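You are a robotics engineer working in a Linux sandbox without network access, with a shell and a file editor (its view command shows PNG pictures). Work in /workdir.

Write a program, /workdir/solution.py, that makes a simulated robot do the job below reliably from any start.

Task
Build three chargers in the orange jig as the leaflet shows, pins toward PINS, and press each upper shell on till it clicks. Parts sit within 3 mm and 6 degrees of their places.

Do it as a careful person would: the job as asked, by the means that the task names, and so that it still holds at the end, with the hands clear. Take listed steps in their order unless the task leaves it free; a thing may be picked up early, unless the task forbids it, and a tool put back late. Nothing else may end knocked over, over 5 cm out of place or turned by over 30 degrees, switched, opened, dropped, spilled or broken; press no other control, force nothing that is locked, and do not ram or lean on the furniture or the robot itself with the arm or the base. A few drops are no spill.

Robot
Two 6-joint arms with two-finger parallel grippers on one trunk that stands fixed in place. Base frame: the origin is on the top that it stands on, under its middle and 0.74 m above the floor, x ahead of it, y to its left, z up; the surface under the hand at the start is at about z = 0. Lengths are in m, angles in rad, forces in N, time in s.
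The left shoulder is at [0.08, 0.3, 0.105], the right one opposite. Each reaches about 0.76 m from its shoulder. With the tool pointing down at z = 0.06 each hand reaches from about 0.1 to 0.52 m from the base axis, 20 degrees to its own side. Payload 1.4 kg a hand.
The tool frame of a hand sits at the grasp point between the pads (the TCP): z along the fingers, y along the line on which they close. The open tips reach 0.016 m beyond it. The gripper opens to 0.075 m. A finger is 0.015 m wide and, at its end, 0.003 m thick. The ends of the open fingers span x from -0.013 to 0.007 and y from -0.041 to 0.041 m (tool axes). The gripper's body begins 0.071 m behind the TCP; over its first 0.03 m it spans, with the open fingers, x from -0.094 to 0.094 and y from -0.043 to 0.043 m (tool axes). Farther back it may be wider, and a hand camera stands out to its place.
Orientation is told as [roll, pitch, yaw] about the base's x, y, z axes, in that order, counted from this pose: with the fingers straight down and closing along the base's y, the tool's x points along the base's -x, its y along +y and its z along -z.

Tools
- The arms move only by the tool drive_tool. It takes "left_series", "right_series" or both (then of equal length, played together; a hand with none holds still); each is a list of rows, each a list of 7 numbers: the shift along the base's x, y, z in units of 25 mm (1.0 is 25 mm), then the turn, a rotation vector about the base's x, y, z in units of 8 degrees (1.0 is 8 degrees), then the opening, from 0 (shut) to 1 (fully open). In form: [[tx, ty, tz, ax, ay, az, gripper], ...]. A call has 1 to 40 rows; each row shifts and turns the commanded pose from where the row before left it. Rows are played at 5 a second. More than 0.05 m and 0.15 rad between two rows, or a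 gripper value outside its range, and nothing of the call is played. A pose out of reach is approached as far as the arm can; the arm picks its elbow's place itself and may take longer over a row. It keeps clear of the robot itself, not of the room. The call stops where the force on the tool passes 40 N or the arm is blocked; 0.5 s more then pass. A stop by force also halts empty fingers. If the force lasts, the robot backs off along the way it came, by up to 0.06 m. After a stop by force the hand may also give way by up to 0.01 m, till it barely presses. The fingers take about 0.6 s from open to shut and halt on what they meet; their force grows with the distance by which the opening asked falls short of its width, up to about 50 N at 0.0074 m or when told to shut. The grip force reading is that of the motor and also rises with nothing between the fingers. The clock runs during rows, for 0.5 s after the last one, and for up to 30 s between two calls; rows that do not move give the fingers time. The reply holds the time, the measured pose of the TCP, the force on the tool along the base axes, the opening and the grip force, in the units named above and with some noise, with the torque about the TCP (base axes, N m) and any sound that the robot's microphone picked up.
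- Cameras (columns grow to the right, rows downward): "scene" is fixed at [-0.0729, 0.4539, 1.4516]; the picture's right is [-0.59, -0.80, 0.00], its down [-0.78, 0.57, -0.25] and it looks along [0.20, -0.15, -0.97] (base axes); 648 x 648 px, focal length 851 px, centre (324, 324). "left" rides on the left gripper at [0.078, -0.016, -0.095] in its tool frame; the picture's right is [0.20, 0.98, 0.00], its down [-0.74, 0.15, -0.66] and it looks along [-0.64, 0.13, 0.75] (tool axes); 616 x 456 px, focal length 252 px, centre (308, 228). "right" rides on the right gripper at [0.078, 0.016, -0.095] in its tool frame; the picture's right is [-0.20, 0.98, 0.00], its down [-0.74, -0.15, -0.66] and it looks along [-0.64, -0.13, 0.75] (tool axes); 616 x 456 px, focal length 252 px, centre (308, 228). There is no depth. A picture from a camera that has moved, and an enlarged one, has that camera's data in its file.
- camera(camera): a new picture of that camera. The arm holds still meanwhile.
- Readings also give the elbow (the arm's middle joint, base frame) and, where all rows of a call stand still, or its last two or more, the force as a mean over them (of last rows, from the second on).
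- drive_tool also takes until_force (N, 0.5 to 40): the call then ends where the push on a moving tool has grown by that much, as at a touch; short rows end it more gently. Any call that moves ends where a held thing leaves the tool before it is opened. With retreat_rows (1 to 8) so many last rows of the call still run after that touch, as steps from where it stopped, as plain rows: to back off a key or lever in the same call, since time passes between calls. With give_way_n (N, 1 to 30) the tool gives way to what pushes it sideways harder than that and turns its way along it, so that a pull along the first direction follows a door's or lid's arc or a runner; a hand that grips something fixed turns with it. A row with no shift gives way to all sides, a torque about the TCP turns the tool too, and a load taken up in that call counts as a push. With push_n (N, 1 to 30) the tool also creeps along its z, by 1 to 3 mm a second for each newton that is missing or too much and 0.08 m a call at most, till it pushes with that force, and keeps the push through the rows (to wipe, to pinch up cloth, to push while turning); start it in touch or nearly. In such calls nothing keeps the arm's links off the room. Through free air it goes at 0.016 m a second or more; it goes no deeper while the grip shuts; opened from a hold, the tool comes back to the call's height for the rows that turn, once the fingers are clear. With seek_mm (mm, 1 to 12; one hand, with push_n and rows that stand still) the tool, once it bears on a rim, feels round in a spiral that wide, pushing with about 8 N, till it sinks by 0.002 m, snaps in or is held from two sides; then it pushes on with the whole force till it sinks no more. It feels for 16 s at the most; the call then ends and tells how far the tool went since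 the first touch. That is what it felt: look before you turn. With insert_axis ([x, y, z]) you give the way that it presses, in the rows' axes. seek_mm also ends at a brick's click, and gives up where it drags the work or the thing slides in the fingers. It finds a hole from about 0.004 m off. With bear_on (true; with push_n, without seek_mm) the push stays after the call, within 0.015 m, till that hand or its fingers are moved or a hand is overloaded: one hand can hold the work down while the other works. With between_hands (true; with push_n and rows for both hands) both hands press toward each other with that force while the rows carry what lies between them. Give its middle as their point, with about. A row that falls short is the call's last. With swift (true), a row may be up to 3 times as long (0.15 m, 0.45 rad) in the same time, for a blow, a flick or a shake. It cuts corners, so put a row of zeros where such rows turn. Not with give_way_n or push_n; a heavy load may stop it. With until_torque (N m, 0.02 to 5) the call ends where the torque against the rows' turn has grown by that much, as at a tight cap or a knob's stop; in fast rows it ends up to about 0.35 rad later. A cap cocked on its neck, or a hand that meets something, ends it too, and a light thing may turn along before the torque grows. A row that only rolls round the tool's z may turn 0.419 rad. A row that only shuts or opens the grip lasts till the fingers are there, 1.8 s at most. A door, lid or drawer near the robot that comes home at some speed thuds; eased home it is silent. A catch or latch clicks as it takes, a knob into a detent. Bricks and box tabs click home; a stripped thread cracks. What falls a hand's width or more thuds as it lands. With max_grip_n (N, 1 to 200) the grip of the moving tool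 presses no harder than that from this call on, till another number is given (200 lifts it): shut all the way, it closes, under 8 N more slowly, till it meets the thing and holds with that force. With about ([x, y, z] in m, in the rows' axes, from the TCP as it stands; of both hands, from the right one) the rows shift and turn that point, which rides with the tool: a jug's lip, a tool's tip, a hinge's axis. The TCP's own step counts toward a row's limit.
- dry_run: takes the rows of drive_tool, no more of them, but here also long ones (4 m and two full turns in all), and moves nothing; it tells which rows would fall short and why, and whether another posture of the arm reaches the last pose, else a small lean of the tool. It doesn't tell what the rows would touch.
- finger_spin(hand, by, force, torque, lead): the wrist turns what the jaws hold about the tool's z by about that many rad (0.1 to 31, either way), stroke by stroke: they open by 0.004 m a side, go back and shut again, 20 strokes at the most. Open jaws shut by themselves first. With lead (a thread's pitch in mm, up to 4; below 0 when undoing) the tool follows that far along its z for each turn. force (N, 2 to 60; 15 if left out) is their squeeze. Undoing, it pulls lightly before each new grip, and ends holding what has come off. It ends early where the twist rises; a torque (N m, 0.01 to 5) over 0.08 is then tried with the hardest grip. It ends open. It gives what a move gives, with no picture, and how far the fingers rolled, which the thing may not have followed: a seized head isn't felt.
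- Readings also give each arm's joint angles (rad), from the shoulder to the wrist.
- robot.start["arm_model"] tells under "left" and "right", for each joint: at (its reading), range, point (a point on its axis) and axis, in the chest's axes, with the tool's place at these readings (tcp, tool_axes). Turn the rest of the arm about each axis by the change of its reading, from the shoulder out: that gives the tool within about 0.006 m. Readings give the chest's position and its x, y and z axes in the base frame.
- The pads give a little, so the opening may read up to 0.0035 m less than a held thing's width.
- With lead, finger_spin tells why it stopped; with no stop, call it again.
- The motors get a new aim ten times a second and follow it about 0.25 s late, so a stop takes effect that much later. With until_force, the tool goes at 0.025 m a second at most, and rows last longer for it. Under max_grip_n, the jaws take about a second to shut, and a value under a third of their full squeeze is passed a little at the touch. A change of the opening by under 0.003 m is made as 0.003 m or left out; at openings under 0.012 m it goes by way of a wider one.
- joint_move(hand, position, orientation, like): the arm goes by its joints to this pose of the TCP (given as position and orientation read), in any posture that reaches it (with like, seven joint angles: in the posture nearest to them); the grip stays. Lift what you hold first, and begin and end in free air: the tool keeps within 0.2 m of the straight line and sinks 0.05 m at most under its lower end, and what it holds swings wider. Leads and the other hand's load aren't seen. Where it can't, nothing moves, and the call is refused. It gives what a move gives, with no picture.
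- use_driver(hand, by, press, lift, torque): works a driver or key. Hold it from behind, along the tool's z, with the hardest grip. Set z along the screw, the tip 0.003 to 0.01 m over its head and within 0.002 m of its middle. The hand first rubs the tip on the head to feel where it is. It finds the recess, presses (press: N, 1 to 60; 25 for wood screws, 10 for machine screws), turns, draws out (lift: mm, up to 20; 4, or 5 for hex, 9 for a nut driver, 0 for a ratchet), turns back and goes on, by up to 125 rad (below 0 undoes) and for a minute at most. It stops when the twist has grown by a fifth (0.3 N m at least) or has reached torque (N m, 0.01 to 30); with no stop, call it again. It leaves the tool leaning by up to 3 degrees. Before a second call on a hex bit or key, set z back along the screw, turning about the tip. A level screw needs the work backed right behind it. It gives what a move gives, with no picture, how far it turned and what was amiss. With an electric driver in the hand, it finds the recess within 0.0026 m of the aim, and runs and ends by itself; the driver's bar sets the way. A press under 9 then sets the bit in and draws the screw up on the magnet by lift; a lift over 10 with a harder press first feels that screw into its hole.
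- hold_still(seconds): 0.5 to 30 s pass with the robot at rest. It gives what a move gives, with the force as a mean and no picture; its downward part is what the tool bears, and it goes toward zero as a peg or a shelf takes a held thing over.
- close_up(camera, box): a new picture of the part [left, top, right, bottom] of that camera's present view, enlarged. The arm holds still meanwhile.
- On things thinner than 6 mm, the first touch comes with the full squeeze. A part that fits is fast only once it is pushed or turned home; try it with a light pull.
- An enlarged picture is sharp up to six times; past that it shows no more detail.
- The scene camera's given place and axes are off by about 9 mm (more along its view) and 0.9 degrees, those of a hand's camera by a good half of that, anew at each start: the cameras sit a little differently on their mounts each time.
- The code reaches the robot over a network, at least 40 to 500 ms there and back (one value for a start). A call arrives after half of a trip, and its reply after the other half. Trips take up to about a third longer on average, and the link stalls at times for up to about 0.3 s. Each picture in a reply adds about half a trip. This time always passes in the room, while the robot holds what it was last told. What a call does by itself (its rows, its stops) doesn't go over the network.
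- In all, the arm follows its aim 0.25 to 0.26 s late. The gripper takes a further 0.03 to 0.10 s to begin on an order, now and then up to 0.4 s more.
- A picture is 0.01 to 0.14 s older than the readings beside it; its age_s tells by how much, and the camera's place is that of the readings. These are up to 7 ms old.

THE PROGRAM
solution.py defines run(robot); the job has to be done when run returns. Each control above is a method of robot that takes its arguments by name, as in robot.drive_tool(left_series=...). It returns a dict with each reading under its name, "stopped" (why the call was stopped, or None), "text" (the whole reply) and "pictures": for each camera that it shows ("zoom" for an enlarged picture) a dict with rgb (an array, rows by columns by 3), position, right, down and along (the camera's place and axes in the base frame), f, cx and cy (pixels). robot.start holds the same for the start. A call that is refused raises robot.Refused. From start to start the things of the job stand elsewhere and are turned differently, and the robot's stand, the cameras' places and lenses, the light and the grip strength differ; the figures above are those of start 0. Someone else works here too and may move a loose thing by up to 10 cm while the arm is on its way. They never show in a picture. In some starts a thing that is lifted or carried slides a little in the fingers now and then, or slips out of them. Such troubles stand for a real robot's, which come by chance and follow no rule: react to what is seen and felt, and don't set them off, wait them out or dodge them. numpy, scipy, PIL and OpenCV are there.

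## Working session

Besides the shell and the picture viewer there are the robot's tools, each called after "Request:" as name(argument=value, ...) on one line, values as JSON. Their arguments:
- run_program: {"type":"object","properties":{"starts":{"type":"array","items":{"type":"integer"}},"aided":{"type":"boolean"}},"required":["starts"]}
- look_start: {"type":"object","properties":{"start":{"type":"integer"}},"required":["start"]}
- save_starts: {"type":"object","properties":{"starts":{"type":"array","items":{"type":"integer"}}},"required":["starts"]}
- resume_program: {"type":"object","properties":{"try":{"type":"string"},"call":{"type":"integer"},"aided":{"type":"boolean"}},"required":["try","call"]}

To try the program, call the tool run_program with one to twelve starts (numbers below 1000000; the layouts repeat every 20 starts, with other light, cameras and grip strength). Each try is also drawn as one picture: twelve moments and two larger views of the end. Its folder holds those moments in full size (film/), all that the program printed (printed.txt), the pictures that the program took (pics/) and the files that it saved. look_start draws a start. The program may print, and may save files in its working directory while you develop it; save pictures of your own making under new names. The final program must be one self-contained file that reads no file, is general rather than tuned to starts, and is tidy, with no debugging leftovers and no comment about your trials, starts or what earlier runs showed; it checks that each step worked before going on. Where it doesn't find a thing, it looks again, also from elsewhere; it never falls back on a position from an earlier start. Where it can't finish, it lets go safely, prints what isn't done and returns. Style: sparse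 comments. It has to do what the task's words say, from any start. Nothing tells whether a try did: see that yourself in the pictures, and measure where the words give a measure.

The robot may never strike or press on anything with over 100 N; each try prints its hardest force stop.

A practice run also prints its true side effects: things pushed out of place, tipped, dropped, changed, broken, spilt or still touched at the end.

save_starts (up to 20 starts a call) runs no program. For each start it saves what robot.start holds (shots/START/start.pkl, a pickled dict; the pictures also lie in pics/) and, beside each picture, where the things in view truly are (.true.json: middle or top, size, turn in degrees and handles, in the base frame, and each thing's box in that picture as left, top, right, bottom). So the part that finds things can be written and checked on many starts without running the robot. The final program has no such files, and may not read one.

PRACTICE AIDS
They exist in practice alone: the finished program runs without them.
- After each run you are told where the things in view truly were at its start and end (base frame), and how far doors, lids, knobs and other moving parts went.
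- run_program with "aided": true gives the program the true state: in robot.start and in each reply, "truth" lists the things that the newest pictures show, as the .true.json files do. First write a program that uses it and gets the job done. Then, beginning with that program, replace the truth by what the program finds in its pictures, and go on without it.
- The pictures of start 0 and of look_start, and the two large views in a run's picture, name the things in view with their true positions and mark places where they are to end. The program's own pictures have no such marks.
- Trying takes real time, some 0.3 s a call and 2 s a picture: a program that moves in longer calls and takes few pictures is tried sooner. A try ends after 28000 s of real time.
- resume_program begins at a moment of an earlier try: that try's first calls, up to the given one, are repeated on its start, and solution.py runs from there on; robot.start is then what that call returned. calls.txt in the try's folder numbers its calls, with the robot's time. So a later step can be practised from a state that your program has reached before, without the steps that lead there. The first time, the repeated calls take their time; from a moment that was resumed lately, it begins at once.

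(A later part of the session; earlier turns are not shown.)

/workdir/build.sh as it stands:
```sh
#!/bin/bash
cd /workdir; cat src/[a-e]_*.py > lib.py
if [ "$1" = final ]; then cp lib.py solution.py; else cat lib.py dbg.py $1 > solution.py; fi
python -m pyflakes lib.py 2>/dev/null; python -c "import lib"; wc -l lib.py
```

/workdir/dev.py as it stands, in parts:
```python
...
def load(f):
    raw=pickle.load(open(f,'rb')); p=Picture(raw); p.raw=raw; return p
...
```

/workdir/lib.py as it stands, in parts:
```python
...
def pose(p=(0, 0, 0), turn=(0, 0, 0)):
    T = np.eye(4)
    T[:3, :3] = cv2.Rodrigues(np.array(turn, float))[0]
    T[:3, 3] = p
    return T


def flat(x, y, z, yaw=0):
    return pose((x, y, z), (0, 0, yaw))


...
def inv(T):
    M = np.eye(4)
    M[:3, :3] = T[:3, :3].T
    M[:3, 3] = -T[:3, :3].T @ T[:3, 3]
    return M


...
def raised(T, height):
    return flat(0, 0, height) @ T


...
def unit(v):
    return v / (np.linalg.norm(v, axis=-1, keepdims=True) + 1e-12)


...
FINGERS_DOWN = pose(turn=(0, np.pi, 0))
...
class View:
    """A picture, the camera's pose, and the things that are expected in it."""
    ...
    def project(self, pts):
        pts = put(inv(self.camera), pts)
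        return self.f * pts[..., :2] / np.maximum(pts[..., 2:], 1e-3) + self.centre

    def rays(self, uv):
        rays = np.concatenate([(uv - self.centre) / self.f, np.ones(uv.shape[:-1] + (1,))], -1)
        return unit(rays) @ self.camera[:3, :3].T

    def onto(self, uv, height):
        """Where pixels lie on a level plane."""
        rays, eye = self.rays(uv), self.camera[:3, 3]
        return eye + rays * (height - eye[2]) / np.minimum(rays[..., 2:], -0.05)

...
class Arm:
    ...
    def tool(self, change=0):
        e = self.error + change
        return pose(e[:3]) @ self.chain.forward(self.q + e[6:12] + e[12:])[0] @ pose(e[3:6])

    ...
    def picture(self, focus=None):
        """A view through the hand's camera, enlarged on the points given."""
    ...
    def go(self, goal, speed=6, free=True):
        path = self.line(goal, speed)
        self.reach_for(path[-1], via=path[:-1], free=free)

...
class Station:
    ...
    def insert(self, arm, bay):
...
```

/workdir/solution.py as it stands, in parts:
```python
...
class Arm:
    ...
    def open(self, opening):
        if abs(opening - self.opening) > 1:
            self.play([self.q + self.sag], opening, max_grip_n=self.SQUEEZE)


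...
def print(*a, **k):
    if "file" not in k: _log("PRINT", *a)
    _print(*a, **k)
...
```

View /workdir/tmp/leaf.png

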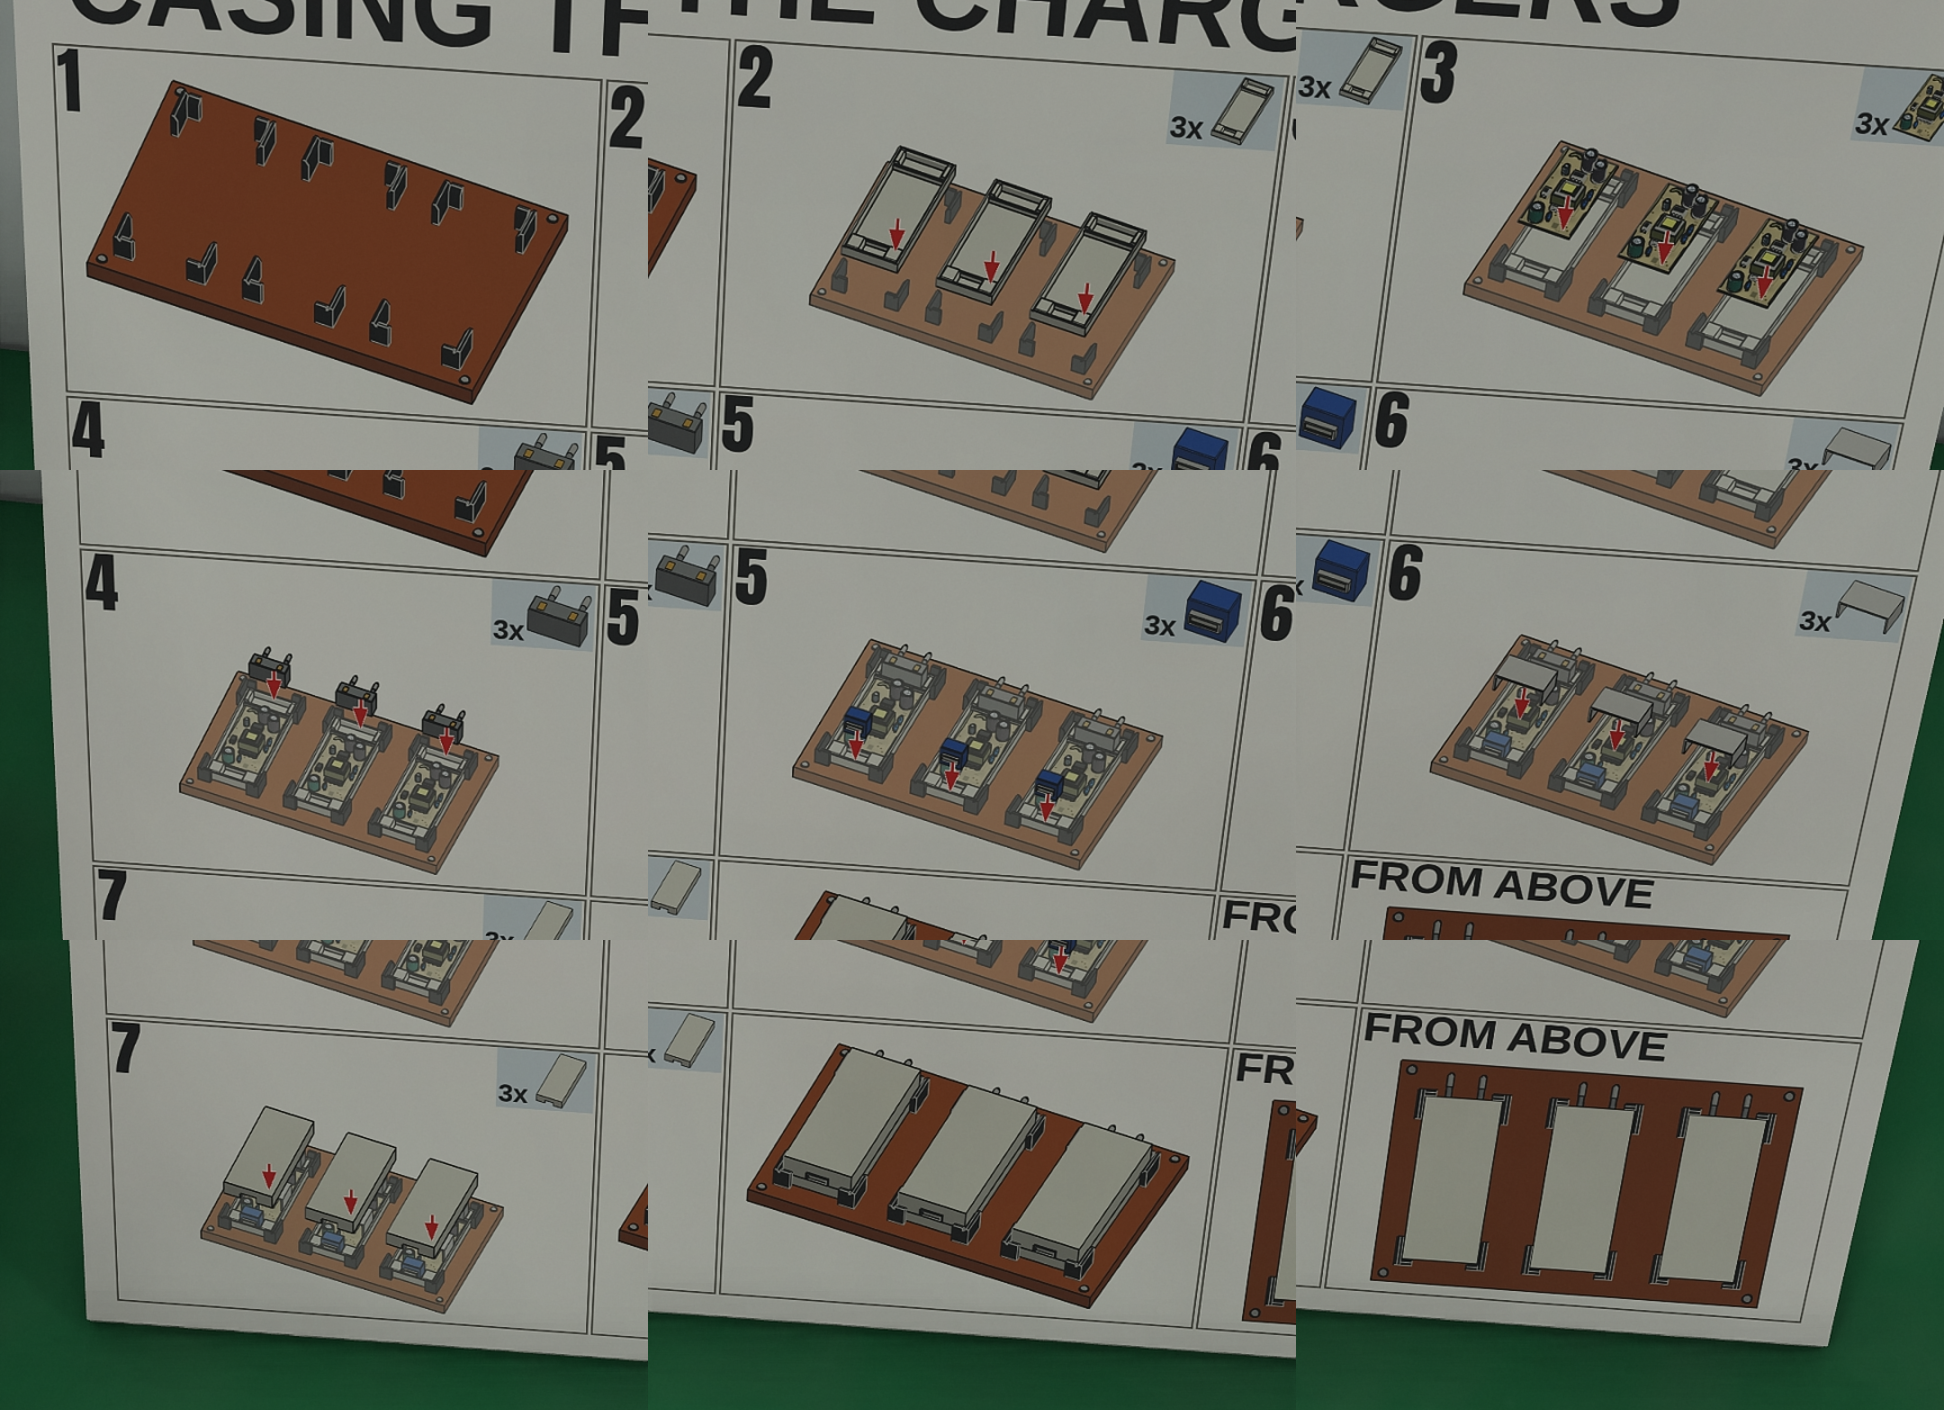

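```bash
cd /workdir && ls runs/002_start1/pics runs/003_start9/pics | tr '\n' ' '; grep -v "^import\|^$" runs/002_start1/solution.py | tail -40 | cut -c1-160
```

```text
runs/002_start1/pics: 000_left.json 000_left.png 000_right.json 000_right.png 000_scene.json 000_scene.png  runs/003_start9/pics: 000_left.json 000_left.png 000_right.json 000_right.png 000_scene.json 000_scene.png 001_zoom.json 001_zoom.png 002_zoom.json 002_zoom.png 003_zoom.json 003_zoom.png 004_zoom.json 004_zoom.png 005_zoom.json 005_zoom.png 006_zoom.json 006_zoom.png 007_zoom.json 007_zoom.png 008_zoom.json 008_zoom.png 009_zoom.json 009_zoom.png 010_zoom.json 010_zoom.png grep: runs/002_start1/solution.py: No such file or directory
```

```bash
cd /workdir && python - <<'EOF'
import glob, numpy as np, cv2
from PIL import Image
fs=sorted(glob.glob('runs/003_start9/pics/*_zoom.png'))
ims=[np.array(Image.open(f).convert('RGB')) for f in fs]
print([(f[-12:],i.shape) for f,i in zip(fs,ims)])
t=[cv2.resize(i,(320,240)) for i in ims]
while len(t)%4: t.append(t[0]*0)
Image.fromarray(np.vstack([np.hstack(t[k:k+4]) for k in range(0,len(t),4)])).save('tmp/a.png')
EOF
tail -30 runs/003_start9/solution.py | cut -c1-200
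```

```text
[('001_zoom.png', (648, 648, 3)), ('002_zoom.png', (648, 648, 3)), ('003_zoom.png', (648, 648, 3)), ('004_zoom.png', (648, 648, 3)), ('005_zoom.png', (648, 648, 3)), ('006_zoom.png', (648, 648, 3)), ('007_zoom.png', (648, 648, 3)), ('008_zoom.png', (648, 648, 3)), ('009_zoom.png', (648, 648, 3)), ('010_zoom.png', (648, 648, 3))]
import numpy as np
from PIL import Image
def run(robot):
    print(robot.start.get('truth'))
    r=robot.close_up(camera='scene',box=[230,40,520,240])
    print(r['text'])
    Image.fromarray(r['pictures']['zoom']['rgb']).save('z0.png')
    print({k:v for k,v in r['pictures']['zoom'].items() if k!='rgb'}, r['pictures']['zoom']['rgb'].shape)
    i=0
    for y in range(3):
        for x in range(3):
            cx=288+x*77-y*2; cy=100+y*47+x*6
            r=robot.close_up(camera='scene',box=[cx-48,cy-32,cx+48,cy+32])
            Image.fromarray(r['pictures']['zoom']['rgb']).save(f'p{i}.png'); i+=1
    print({k:v for k,v in r['pictures']['zoom'].items() if k!='rgb'}, r['pictures']['zoom']['rgb'].shape)
    print(dir(robot))
```

View /workdir/tmp/a.png

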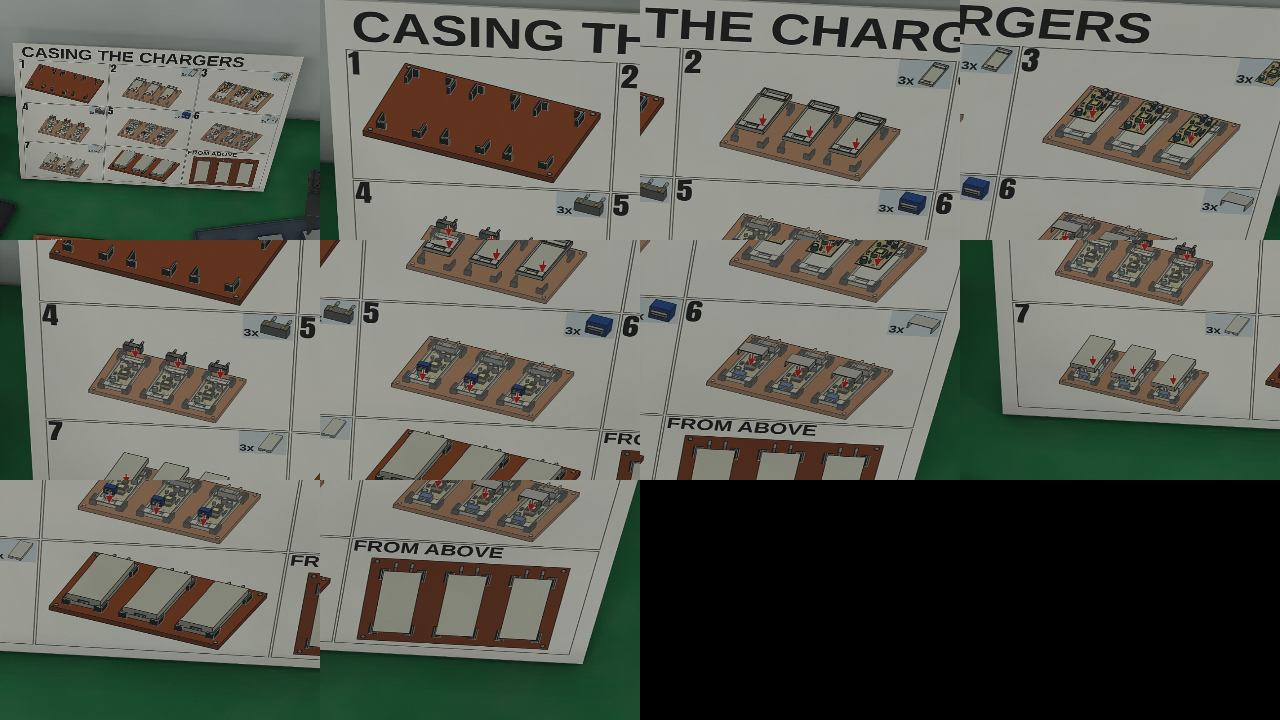

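```bash
cd /workdir && python - <<'EOF'
import json,glob
for f in sorted(glob.glob('shots/9/pics/*.true.json')):
    d=json.load(open(f)); print(f,[(t['name'],t['centre']) for t in d['things']][-4:])
names={}
for f in glob.glob('shots/*/pics/*.true.json'):
    for t in json.load(open(f))['things']: names.setdefault(t['name'],(f,t))
for k,v in names.items(): print(k, v[0], v[1]['centre'], v[1]['size'])
for n in ('001','007','010'):
    print(json.load(open(f'runs/003_start9/pics/{n}_zoom.json')))
EOF
```

```text
shots/9/pics/000_left.true.json [('pin block', [0.372, -0.313, 0.014]), ('port block', [0.463, 0.406, 0.014]), ('heat shield', [0.435, -0.294, 0.013]), ('upper shell', [0.228, -0.199, 0.013])]
shots/9/pics/000_right.true.json [('pin block', [0.372, -0.313, 0.014]), ('port block', [0.463, 0.406, 0.014]), ('heat shield', [0.435, -0.294, 0.013]), ('upper shell', [0.228, -0.199, 0.013])]
shots/9/pics/000_scene.true.json [('pin block', [0.372, -0.313, 0.014]), ('port block', [0.463, 0.406, 0.014]), ('heat shield', [0.435, -0.294, 0.013]), ('upper shell', [0.228, -0.199, 0.013])]
lower shell shots/3/pics/000_scene.true.json [0.245, 0.472, 0.009] [0.046, 0.111, 0.01]
charger board shots/3/pics/000_scene.true.json [0.36, 0.445, 0.013] [0.04, 0.076, 0.018]
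pin block shots/3/pics/000_scene.true.json [0.278, 0.033, 0.014] [0.032, 0.031, 0.02]
port block shots/3/pics/000_scene.true.json [0.429, 0.429, 0.014] [0.018, 0.014, 0.02]
heat shield shots/3/pics/000_scene.true.json [0.34, 0.054, 0.013] [0.04, 0.024, 0.017]
upper shell shots/3/pics/000_scene.true.json [0.179, 0.0, 0.013] [0.046, 0.111, 0.017]
{'position': [-0.0344, -0.0063, 1.0376], 'right': [0.1065, -0.9943, 0.0], 'down': [-0.9361, -0.1003, -0.3371], 'along': [0.3352, 0.0359, -0.9415], 'f': 1373.9, 'cx': 210.0, 'cy': 724.0, 'age_s': 0.017}
{'position': [-0.0344, -0.0063, 1.0376], 'right': [0.1065, -0.9943, 0.0], 'down': [-0.9361, -0.1003, -0.3371], 'along': [0.3352, 0.0359, -0.9415], 'f': 4150.4, 'cx': -459.0, 'cy': 1437.8, 'age_s': 0.036}
{'position': [-0.0344, -0.0063, 1.0376], 'right': [0.1065, -0.9943, 0.0], 'down': [-0.9361, -0.1003, -0.3371], 'along': [0.3352, 0.0359, -0.9415], 'f': 4150.4, 'cx': -445.5, 'cy': 1120.5, 'age_s': 0.044}
```

View /workdir/runs/003_start9/pics/001_zoom.png

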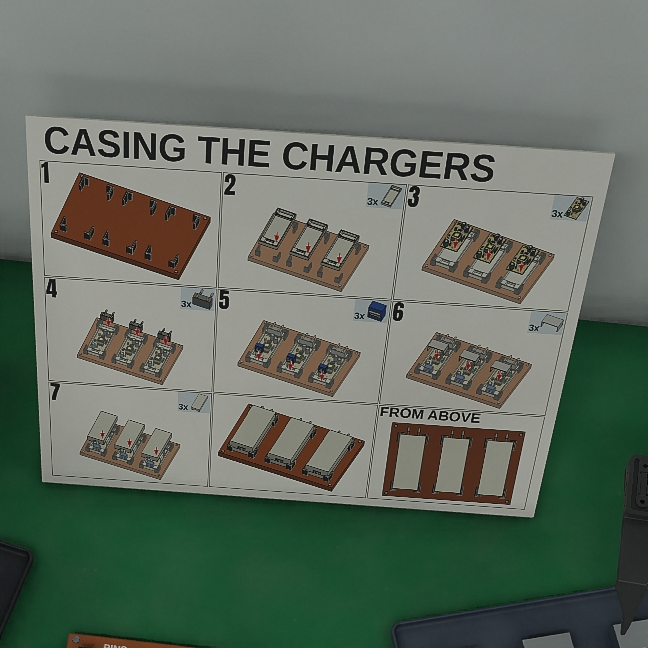

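```bash
cd /workdir && cp solution.py tmp/solution_029.py && cat > tmp/leafpos.py <<'EOF'
import sys; sys.path.insert(0,'.')
from lib import *
import json
from scipy.optimize import least_squares
j=json.load(open('runs/003_start9/pics/001_zoom.json')); v=View(dict(j,rgb=np.zeros((648,648,3))))
bl,br=v.onto(np.array([42.,482]),0),v.onto(np.array([533.,517]),0)
u=unit(br-bl); back=np.cross([0,0,1],u)
def f(p):
    d=p[0]*back+[0,0,p[1]]
    return np.r_[v.project(bl+d)-[26,116], v.project(br+d)-[615,154]]
s=least_squares(f,[50,200]); d=s.x[0]*back+[0,0,s.x[1]]
print(bl,br,d,s.fun)
n=unit(np.cross(u,d)); 
for uv in ((468,370),(130,440)):
    r=v.rays(np.array(uv,float)); e=v.camera[:3,3]; print(e+r*((bl-e)@n)/(r@n), n)
EOF
python tmp/leafpos.py
```

```text
[538.08039276 199.22944428   0.        ] [ 549.12555875 -219.63074814    0.        ] [148.97280865   3.92834991 259.53412429] [-0.40004137  0.10764092 -0.30958565 -0.15985048]
[ 611.27727306 -142.10751576  111.76178727] [-0.86690445 -0.0228599   0.4979499 ]
[563.04853916 124.27804022  40.02735049] [-0.86690445 -0.0228599   0.4979499 ]
```

```bash
cd /workdir && cat > x7.py <<'EOF'

def run(robot):
    from PIL import Image
    st = Station(robot)
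    for arm, tcp, target in ((st.arms[1], (555, -150, 205), (611, -142, 112)), (st.arms[0], (508, 120, 135), (563, 124, 40))):
        goal = flat(*tcp) @ pose(turn=(0, -0.78, 0)) @ FINGERS_DOWN
        arm.go(raised(arm.tool(), 60), 20)
        arm.go(pose((-90, 0, 30)) @ goal, 20)
        arm.go(goal, 10)
        view = arm.picture()
        Image.fromarray(arm.robot.camera(camera=arm.name)["pictures"][arm.name]["rgb"]).save(arm.name + ".png")
        u, v = view.project(np.array(target, float))
        print(u, v)
        for k, (du, dv) in enumerate(((0, 0), (-20, 0), (20, 0), (0, -20), (0, 20))):
            b = [int(u + du - 80), int(max(0, v + dv - 60)), int(u + du + 80), int(max(0, v + dv - 60) + 120)]
            Image.fromarray(robot.close_up(camera=arm.name, box=b)["pictures"]["zoom"]["rgb"]).save(f"{arm.name}{k}.png")
        arm.go(pose((-120, 0, 40)) @ goal, 20)
EOF
cat lib.py x7.py > solution.py
```

```text
(no output)
```

Request:
run_program(starts=[9])

```text
start 9: the program ran to its end; ended at 30 s after 22 calls; force stops 0; side effects: none; picture: runs/030_start9/film.png
truly, at the start (base frame, m): lower shell middle [0.247, 0.296, 0.009], turned -102.0 degrees; charger board middle [0.362, 0.271, 0.013], turned -102.0 degrees; pin block middle [0.327, -0.168, 0.014], turned -73.0 degrees; port block middle [0.432, 0.257, 0.014], turned -102.0 degrees; heat shield middle [0.39, -0.149, 0.013], turned -73.0 degrees; lower shell middle [0.263, 0.37, 0.009], turned -102.0 degrees; charger board middle [0.378, 0.346, 0.013], turned -102.0 degrees; pin block middle [0.35, -0.241, 0.014], turned -73.0 degrees; port block middle [0.447, 0.331, 0.014], turned -102.0 degrees; heat shield middle [0.412, -0.221, 0.013], turned -73.0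 degrees; lower shell middle [0.278, 0.444, 0.009], turned -102.0 degrees; charger board middle [0.394, 0.42, 0.013], turned -102.0 degrees; pin block middle [0.372, -0.313, 0.014], turned -73.0 degrees; port block middle [0.463, 0.406, 0.014], turned -102.0 degrees; heat shield middle [0.435, -0.294, 0.013], turned -73.0 degrees; upper shell middle [0.228, -0.199, 0.013], turned -73.0 degrees
truly, at the end (base frame, m): lower shell middle [0.247, 0.296, 0.009], turned -102.0 degrees; pin block middle [0.327, -0.168, 0.014], turned -73.0 degrees; heat shield middle [0.39, -0.149, 0.013], turned -73.0 degrees; lower shell middle [0.263, 0.37, 0.009], turned -102.0 degrees; charger board middle [0.378, 0.346, 0.013], turned -102.0 degrees; pin block middle [0.35, -0.241, 0.014], turned -73.0 degrees; port block middle [0.447, 0.331, 0.014], turned -102.0 degrees; heat shield middle [0.412, -0.221, 0.013], turned -73.0 degrees; lower shell middle [0.278, 0.444, 0.009], turned -102.0 degrees; charger board middle [0.394, 0.42, 0.013], turned -102.0 degrees; pin block middle [0.372, -0.313, 0.014], turned -73.0 degrees; port block middle [0.463, 0.406, 0.014], turned -102.0 degrees; heat shield middle [0.435, -0.294, 0.013], turned -73.0 degrees; upper shell middle [0.228, -0.199, 0.013], turned -73.0 degrees; upper shell middle [0.25, -0.271, 0.013], turned -73.0 degrees; upper shell middle [0.272, -0.344, 0.013], turned -73.0 degrees
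312.4923082021949 107.60275047388133
318.12704873816244 105.86211499354205
```

```bash
cd /workdir && ./build.sh && python - <<'EOF'
import numpy as np
from PIL import Image
o=lambda n: np.array(Image.open(f'runs/030_start9/{n}.png').convert('RGB'))
print(o('right0').shape, o('right').shape)
Image.fromarray(np.vstack([np.hstack([o('right')[:456],o('right0')[:456,:616]]),np.hstack([o('left')[:456],o('left0')[:456,:616]])])).save('tmp/a.png')
EOF
```

```text
1393 lib.py
(456, 616, 3) (456, 616, 3)
```

View /workdir/tmp/a.png

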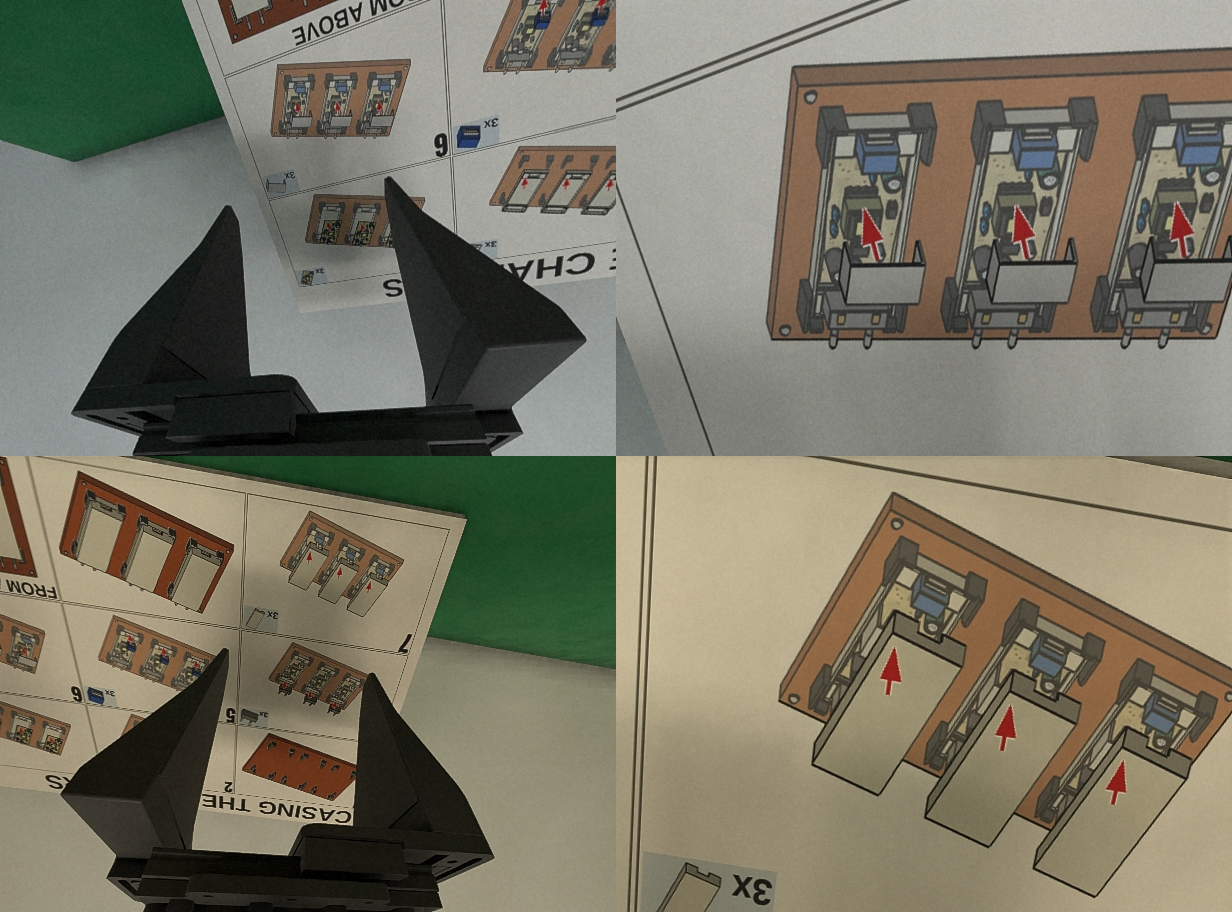

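```bash
cd /workdir && ls runs/030_start9/pics | tr '\n' ' '; cat > tmp/rect.py <<'EOF'
import json,glob,numpy as np,cv2
from PIL import Image
from scipy.ndimage import map_coordinates as mc
P='runs/030_start9/pics/'
fs=sorted(glob.glob(P+'*_zoom.png'))
full=np.array(Image.open('runs/030_start9/right.png').convert('RGB')).astype(float); jf=json.load(open(sorted(glob.glob(P+'*_right.json'))[-1]))
K=lambda j: np.array([[j['f'],0,j['cx']-.5],[0,j['f'],j['cy']-.5],[0,0,1]])
def line(img,a,b,w=3,n=60):
    a,b=np.array(a,float),np.array(b,float); g=img.sum(2)
    for _ in range(3):
        d=(b-a)/np.linalg.norm(b-a); nn=np.array([-d[1],d[0]]); t=np.linspace(0,1,n); o=np.arange(-w,w+.01,.25)
        p=a+t[:,None]*(b-a); q=p[:,None]+o[:,None]*nn
        v=mc(g,[q[...,1],q[...,0]],order=1); v=(np.percentile(v,70,axis=1,keepdims=True)-v).clip(0)**2
        c=(v*o).sum(1)/v.sum(1); k=np.polyfit(t,c,1); a,b=a+k[1]*nn,b+(k[0]+k[1])*nn
    print('res',np.std(c-np.polyval(k,t)).round(2),a.round(1),b.round(1))
    return np.cross(np.r_[a,1],np.r_[b,1])
L=lambda *a,**k: K(jf).T@line(full,*a,**k)
v1=L((205,15),(298,268)); v2=L((441,10),(455,215),w=4)
h1=L((230,74),(405,12),w=4); h2=L((270,191),(440,158),w=4)
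u=lambda v: v/np.linalg.norm(v)
V=u(np.cross(v1,v2)); H=u(np.cross(h1,h2)); print(V,H,np.degrees(np.arccos(V@H)))
V*=-np.sign(V[1]); H*=-np.sign(H[0]); N=u(np.cross(H,V))
jz=json.load(open(fs[2][:-3]+'json')); z=np.array(Image.open(fs[2]).convert('RGB'))
c=np.linalg.inv(K(jz))@[320,200,1]; s=1/jz['f']/3.2
M=K(jz)@np.column_stack([H*s,V*s,c])@np.array([[1,0,-950],[0,1,-700],[0,0,1]])
out=cv2.warpPerspective(z,M,(1900,1400),flags=cv2.INTER_CUBIC|cv2.WARP_INVERSE_MAP)
Image.fromarray(out).save('tmp/a.png')
EOF
python tmp/rect.py
```

```text
000_left.json 000_left.png 000_right.json 000_right.png 000_scene.json 000_scene.png 005_right.json 005_right.png 006_right.json 006_right.png 007_zoom.json 007_zoom.png 008_zoom.json 008_zoom.png 009_zoom.json 009_zoom.png 010_zoom.json 010_zoom.png 012_zoom.json 012_zoom.png 019_left.json 019_left.png 020_left.json 020_left.png 021_zoom.json 021_zoom.png 022_zoom.json 022_zoom.png 023_zoom.json 023_zoom.png 024_zoom.json 024_zoom.png 025_zoom.json 025_zoom.png res 1.46 [200.4  16.7] [298.3 267.9]
res 0.73 [442.3   9.9] [454.  215.1]
res 0.66 [230.1  74.2] [403.2   7.1]
res 0.95 [271.2 197.3] [440.1 158.8]
[0.29358786 0.85962694 0.41814793] [-0.94860984  0.17580878  0.26311716] 90.99404437619552
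```

View /workdir/tmp/a.png

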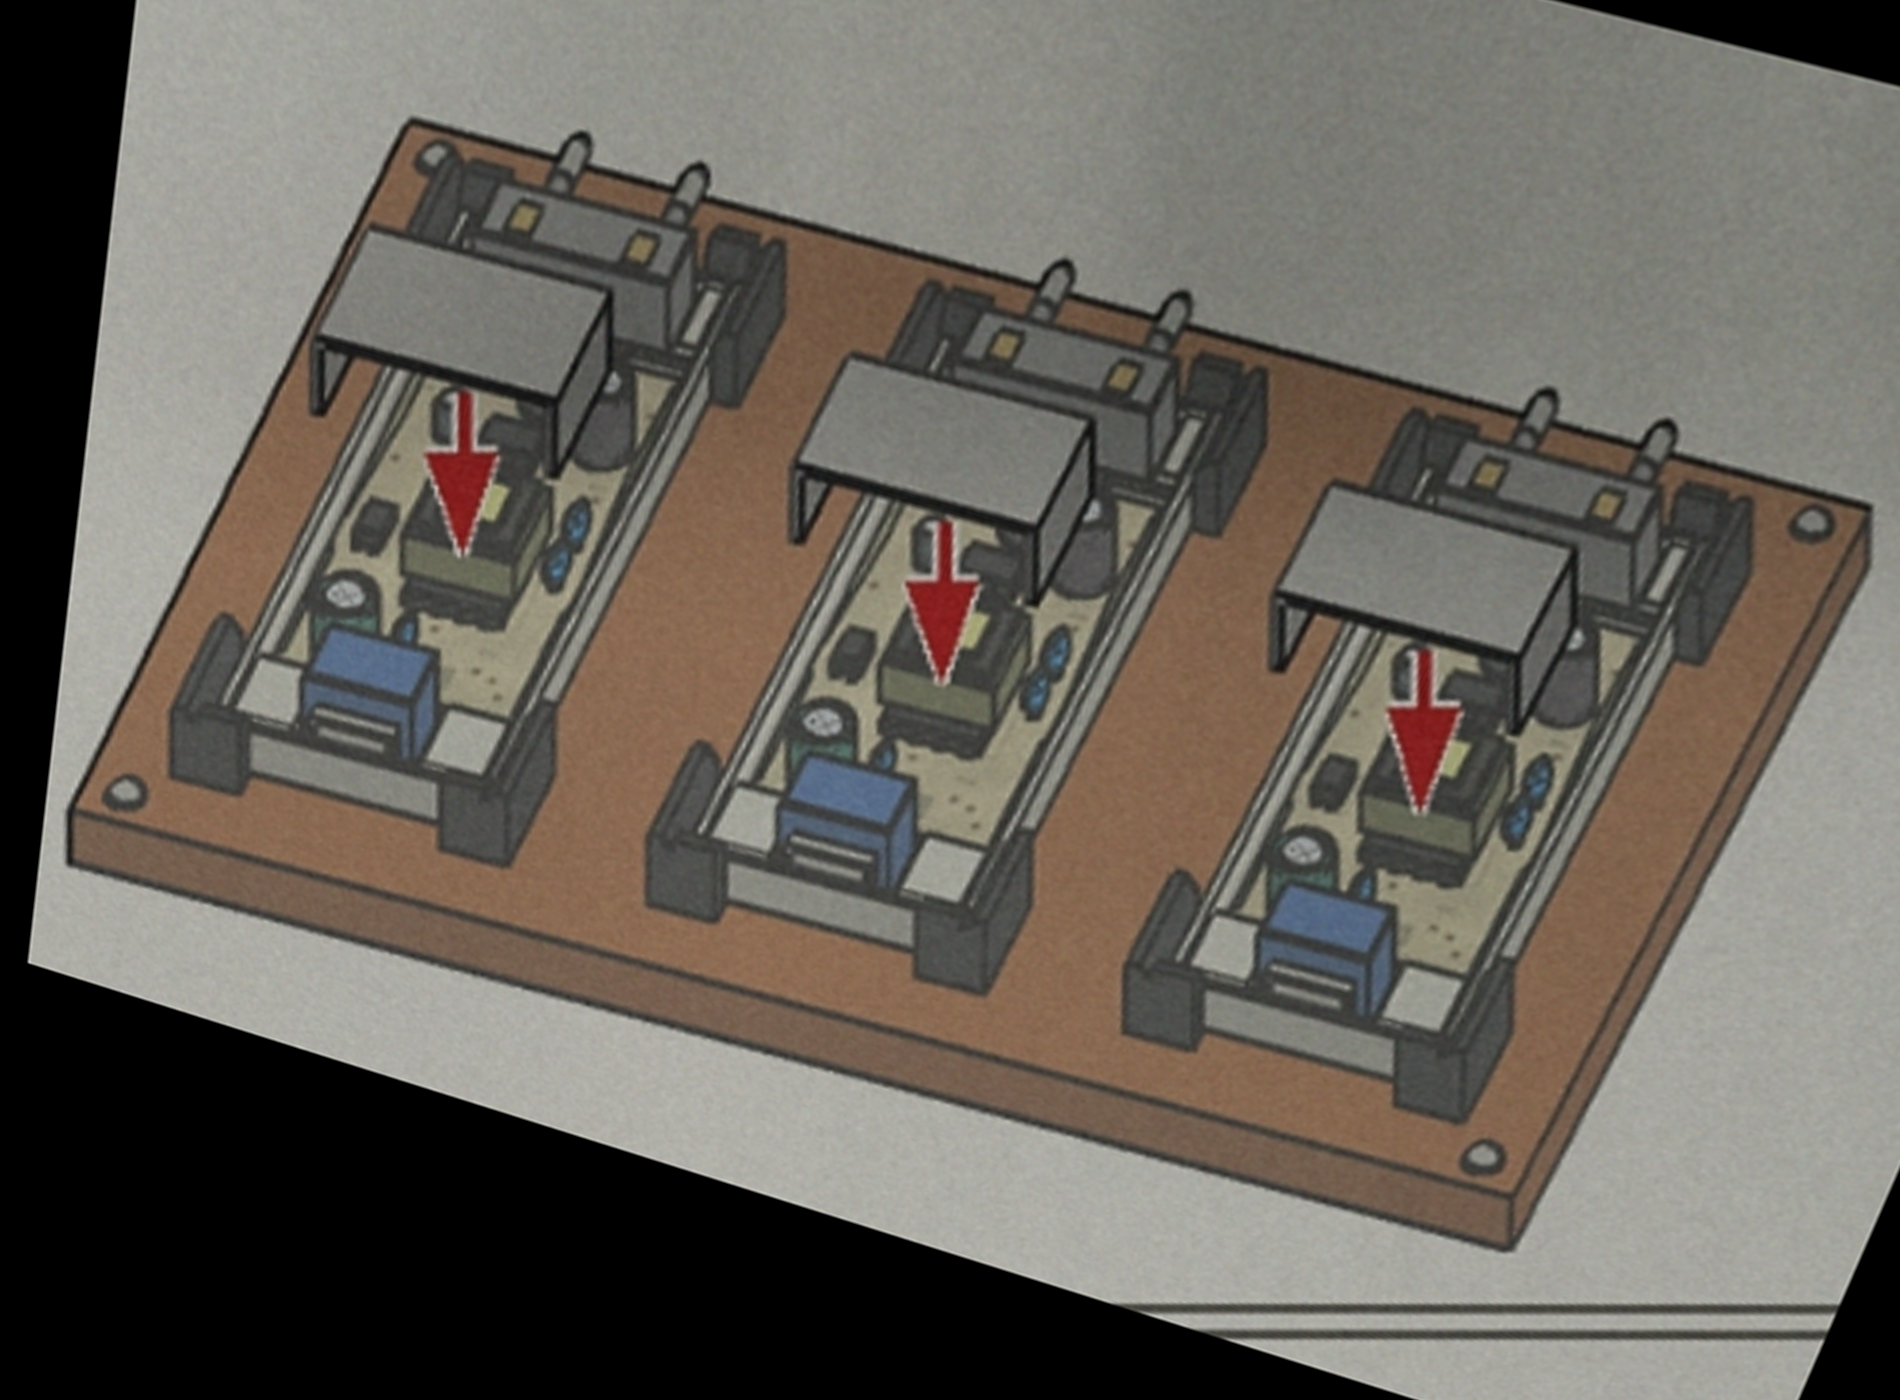

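```bash
cd /workdir && cat > tmp/rect2.py <<'EOF'
import numpy as np,cv2
from PIL import Image
from scipy import ndimage as ni
im=np.array(Image.open('tmp/a.png')).astype(float); sm=cv2.GaussianBlur(im,(0,0),1.5)
def region(seed,tol):
    c=sm[seed[1]-3:seed[1]+4,seed[0]-3:seed[0]+4].mean((0,1))
    lab,_=ni.label(np.linalg.norm(sm-c,axis=2)<tol); m=ni.binary_fill_holes(lab==lab[seed[1],seed[0]])
    v,u=np.nonzero(m); return np.array([u.mean(),v.mean()]),m
for k in (-1,0,1):
    o=np.array([480*k,129*k])
    sh,m=region(o+(943,440),38); po,mp=region(o+(848,790),32)
    p1,_=region(o+(1006,346),30); p2,_=region(o+(1124,377),30)
    ar,ma=region(o+(942,610),45)
    v,u=np.nonzero(ma); rows=np.unique(v)[6:-8]; cu=np.array([u[v==r].mean() for r in rows]); shear=np.polyfit(rows,cu,1)[0]
    U=lambda p,s=shear: p[0]-s*(p[1]-600)
    pad=(p1+p2)/2; sc=(U(pad)-U(po))/92.23
    print(k,'shear %.3f scale %.3f'%(shear,sc),'shield %.2f arrow %.2f'%tuple(-46.6+(U(p)-U(po))/sc for p in (sh,ar)),m.sum(),mp.sum())
EOF
python tmp/rect2.py
```

```text
-1 shear -0.030 scale 2.154 shield -9.21 arrow -6.90 26796 4155
0 shear -0.038 scale 2.158 shield -9.05 arrow -6.34 26858 4246
1 shear -0.035 scale 2.219 shield -8.19 arrow -6.68 26968 4356
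```

```bash
cd /workdir && n=$(grep -n "isn't where" runs/029_start91/log.txt | head -1 | cut -d: -f1); sed -n "$((n-14)),$((n+75))p" runs/029_start91/log.txt | grep -v unlike | cut -c1-230
```

```text
  71    227     fit #71 lower shell 0.98/290 at [332.38 318.28  12.1 ] d 0.4 0.3 0.1 -2 -4 -1
  71    227   CONFIRMED 0.4 0.3 0.1 -2 -4 -1
  71    227 STOCK lower shell 
  71    227 PICK left lower shell[212.48 553.97   4.  ] 
  72    229    l open 62.3 -> 62.0 0.1
  73    237    l move28 111111 at [213.3 555.   52.5] miss -0.9 -1.0 -0.5 -1 0 -4 | dq [-1. -4.  6. -1. -1. -6.] sag [-2. -2. -3. -1. -0. -3.] F [-0.4, -0.8, 0.4] w 62.0
  74    240     best #74 lower shell 0.29/265 at [225.53 565.94   5.36] d 10.6 14.2 1.4 -10 -2 -1
  74    240     fit #74 lower shell 0.29/267 at [225.51 565.79   5.7 ] d 10.6 14.0 1.7 -3 18 3140
  75    242     best #75 lower shell 0.41/210 at [207.72 569.46   4.98] d -7.5 14.3 1.0 0 -18 -6
  75    242     fit #75 lower shell 0.40/216 at [207.81 569.45   4.95] d -7.4 14.4 0.9 -39 0 3133
  75    242 PRINT the lower shell isn't where it was; trying again
  75    242 RECOVER left
  76    244    l open 70.0 -> 70.2 0.0
  76    244 STOCK lower shell lower shell[212.48 553.97   4.  ]
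  77    249    l move17 111111 at [181.6 503.8 136.3] miss 0.1 -1.3 -1.5 -8 4 5 | dq [2. 3. 3. 2. 2. 7.] sag [-1. -1. -1. -1.  0. -0.] F [1.3, 3.9, 1.4] w 70.2
  78    252     best #78 lower shell 1.00/94 at [230.55 611.19   7.65] d -1.9 -2.9 3.7 59 -0 -182
  78    253     best #78 heat shield 0.93/15 at [333.5  358.04   4.01] d -3.5 -3.7 0.0 0 -0 1572
  78    253     best #78 heat shield 0.72/25 at [258.64 628.13  10.96] d 6.8 1.4 7.0 19 -29 1363
  78    254     best #78 upper shell 0.69/58 at [230.28 610.14   1.77] d -0.8 -0.4 -2.2 22 1 -182
  79    259     best #79 lower shell 0.96/208 at [230.89 611.02   7.48] d 0.4 -0.1 -0.2 -49 -7 -4
  79    259     fit #79 lower shell 0.89/211 at [230.81 610.92   7.61] d 0.3 -0.2 -0.0 -7 84 3137
  79    259 SPOT [('low', 198, 479, 4), ('boa', 314, 457, 4), ('por', 383, 444, 4), ('boa', 328, 532, 4), ('boa', 342, 606, 4), ('por', 410, 591, 4), ('por', 400, 517, 4), ('low', 231, 611, 4)]
  79    259 PICK left lower shell[198.39 479.25   4.  ] 
  80    261    l open 62.3 -> 61.2 0.1
  81    264    l move17 111111 at [197.2 479.1  52.7] miss 1.3 0.1 -0.5 3 -4 -5 | dq [ 3. -2.  4. -7. -2. -2.] sag [ 0. -2. -0. -3. -0. -1.] F [0.1, -0.6, 1.1] w 61.2
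  82    265     best #82 lower shell 0.95/272 at [201.1  474.88   5.37] d 3.5 -3.8 1.4 -0 -3 -3
  82    265     fit #82 lower shell 0.86/281 at [201.16 474.94   5.17] d 3.5 -3.7 1.2 7 20 -3141
  83    267    l move7 111111 at [201.8 472.8  20.8] miss -0.3 0.0 1.3 6 -0 4 | dq [ 1. -7.  1.  1.  4.  5.] sag [ 1. -4.  0. -3.  1.  1.] F [-1.7, -1.7, 1.2] w 61.2
  84    269    l move0 100011 at [202.2 473.1  21.8] miss -0.4 -0.5 -0.3 -2 5 5 | dq [ 2.  3. -1.  2.  4.  6.] sag [ 1. -4.  0. -3.  2.  3.] F [-0.4, 0.4, 0.2] w 61.2
  85    270    l open 0 -> 45.2 30.5
  86    271     fit #86 lower shell 0.88/311 at [201.95 473.97   4.82] d 0.1 -0.1 0.5 -7 -4 5
  86    271 INSERT left 2
  87    283    l move38 111111 OFF -0.2 0.8 30.4 4 -4 -2 miss 0.2 -0.7 -0.6 -4 4 2 F [-1.1, 0.3, 2.2]
  88    285     fit #88 jig 0.94/293 at [331.15 237.16  11.09] d -0.9 -2.8 -0.9 -2 1 -1
  88    285     fit #88 lower shell 0.84/302 at [332.94 165.49  43.31] d -0.0 -0.0 -0.0 -4 1 -0
  88    285   bay 2 lower shell off 1.0 3.5 31.3 6 -6 -1 grip -1.2 -0.1 0.5 -7 17 5
  89    288    l move4 111111 OFF -0.1 0.1 19.2 -1 -1 2 miss -0.4 -0.2 -0.5 1 1 -2 F [1.0, 0.7, 0.8]
  90    290     fit #90 jig 0.93/274 at [331.61 239.2   11.69] d -0.4 -0.8 -0.3 -0 1 -2
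  90    290     fit #90 lower shell 0.89/302 at [332.31 162.5   31.37] d -0.0 -0.1 0.0 -3 1 -1
  90    290   bay 2 lower shell off 0.3 0.6 19.3 -1 -2 4 grip -1.2 -0.1 0.5 -7 17 5
  91    292    l move0 100001 OFF -1.1 -0.4 20.2 2 -2 -3 miss 1.1 0.4 -0.8 -3 -0 0 F [0.1, 0.4, -1.3]
  92    293    l move0 000011 OFF -0.9 0.0 20.2 3 -1 2 miss 0.0 -0.0 -0.1 4 -3 0 F [0.5, 0.3, -1.3]
  93    295    l move0 010000 OFF -0.7 -0.1 19.8 3 -1 2 miss -0.3 0.2 -0.4 1 3 -0 F [0.0, -0.1, -0.7]
  94    296     fit #94 jig 0.93/269 at [332.01 240.76  12.24] d 0.0 0.8 0.2 1 -0 1
  94    296     fit #94 lower shell 0.87/302 at [331.08 160.95  31.59] d -0.0 -0.0 0.0 -3 2 -1
  94    296   bay 2 lower shell off -0.9 -1.0 19.5 1 -1 1 grip -1.2 -0.1 0.5 -7 17 5
  95    298    l move0 000010 OFF -0.5 0.9 19.5 8 -4 0 miss 0.0 -0.9 -0.0 -2 0 0 F [-1.3, 1.0, -1.2]
  96    301    l move0 000010 OFF -0.6 0.8 19.6 6 -2 2 miss -0.2 -0.6 -0.0 -2 -0 -2 F [-1.0, 0.0, -0.8]
  97    305    l move0 000010 OFF -0.9 0.3 19.7 2 0 3 miss -0.1 -0.1 -0.0 1 -0 -0 F [-0.7, 0.3, -1.6]
  98    307     fit #98 jig 0.93/274 at [331.72 240.49  11.75] d -0.3 0.5 -0.2 -3 2 2
  98    307     fit #98 lower shell 0.87/302 at [331.15 161.71  31.78] d -0.0 -0.0 0.0 -3 2 -1
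  98    307   bay 2 lower shell off -0.8 -0.3 19.7 3 -1 1 grip -1.2 -0.1 0.5 -7 17 5
  99    309    l move0 010101 OFF 1.6 -1.3 17.7 2 -8 -4 miss -1.8 1.1 -1.4 4 14 0 F [-1.3, 0.9, 0.3]
 100    311    l move0 010100 OFF -1.5 -0.3 13.8 12 14 -4 miss 1.0 0.0 -0.2 -1 -2 0 F [-2.4, 0.9, -0.2]
 101    313    l move0 101100 OFF -0.3 -0.3 9.9 12 4 1 miss -0.0 0.4 0.2 -2 3 -2 F [1.6, -0.8, 0.6]
 102    315    l move0 010000 OFF -1.0 -0.1 7.9 16 9 -1 miss -0.0 0.2 -0.6 1 5 2 F [-2.2, 0.9, 1.1]
 103    317    l move0 101111 OFF 0.0 -0.3 4.3 4 6 -1 miss -0.4 0.3 -0.5 -1 0 0 F [0.7, -0.2, 0.7]
 104    319    l move0 010000 OFF -0.8 -0.2 1.6 11 18 -1 miss -0.3 0.5 -0.4 -1 0 -0 F [-2.7, 1.4, 0.0]
 105    321    l move0 001101 OFF -0.1 -0.9 1.0 7 7 -2 miss -0.3 0.6 -3.7 1 4 -2 F [1.3, 0.1, 3.4]
 106    324     fit #106 jig 0.93/319 at [331.98 239.46  11.68] d -0.0 -0.5 -0.3 -0 -2 0
 106    324     fit #106 lower shell 0.86/275 at [331.78 161.63  13.09] d 0.0 -0.0 -0.0 -3 0 -1
 106    324   bay 2 lower shell off -0.2 -0.3 1.1 7 9 -2 grip -1.2 -0.1 0.5 -7 17 5
 106    324   SEATED True -0.2 -0.3 1.1 7 9 -2
 106    324 RELEASE left
 107    326    l open 53.3 -> 53.4 0.0
 108    328    l move6 111111 at [334.4 160.5  57.2] miss -1.7 0.6 -2.2 5 1 -5 | dq [ 3. -1. 10. -6.  4. -2.] sag [-0. -2. -0. -3.  1.  2.] F [0.2, 0.0, -3.6] w 53.4
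 108    328 CONFIRM left 2 lower shell[331.77 161.65  13.12]
 109    330     fit #109 jig 0.94/328 at [331.93 239.92  12.53] d -0.1 -0.1 0.5 -1 3 0
 109    330   bay 2 lower shell off -0.2 -0.3 1.1 7 9 -2
 109    330     fit #109 lower shell 0.96/262 at [331.83 161.69  12.08] d -0.2 -0.3 0.1 -1 -1 -4
 109    330   CONFIRMED -0.2 -0.3 0.1 -1 -1 -4
 109    330 STOCK lower shell 
 109    330 PICK left lower shell[230.89 611.02   4.  ] 
 110    331    l open 62.3 -> 62.4 0.1
 112    344    l move44 111111 at [231.3 611.4  52.7] miss -0.4 -0.4 -0.8 -2 4 -5 | dq [ 1.  1.  2.  0.  3. -4.] sag [ 0. -1.  1. -3.  2.  1.] F [1.6, -0.9, 1.2] w 62.4
 113    346     best #113 lower shell 0.97/278 at [230.11 608.17   5.68] d -0.2 -2.9 1.7 2 -1 -2
 113    346     fit #113 lower shell 0.87/288 at [230.17 608.23   5.5 ] d -0.2 -2.9 1.5 3 23 -3140
```

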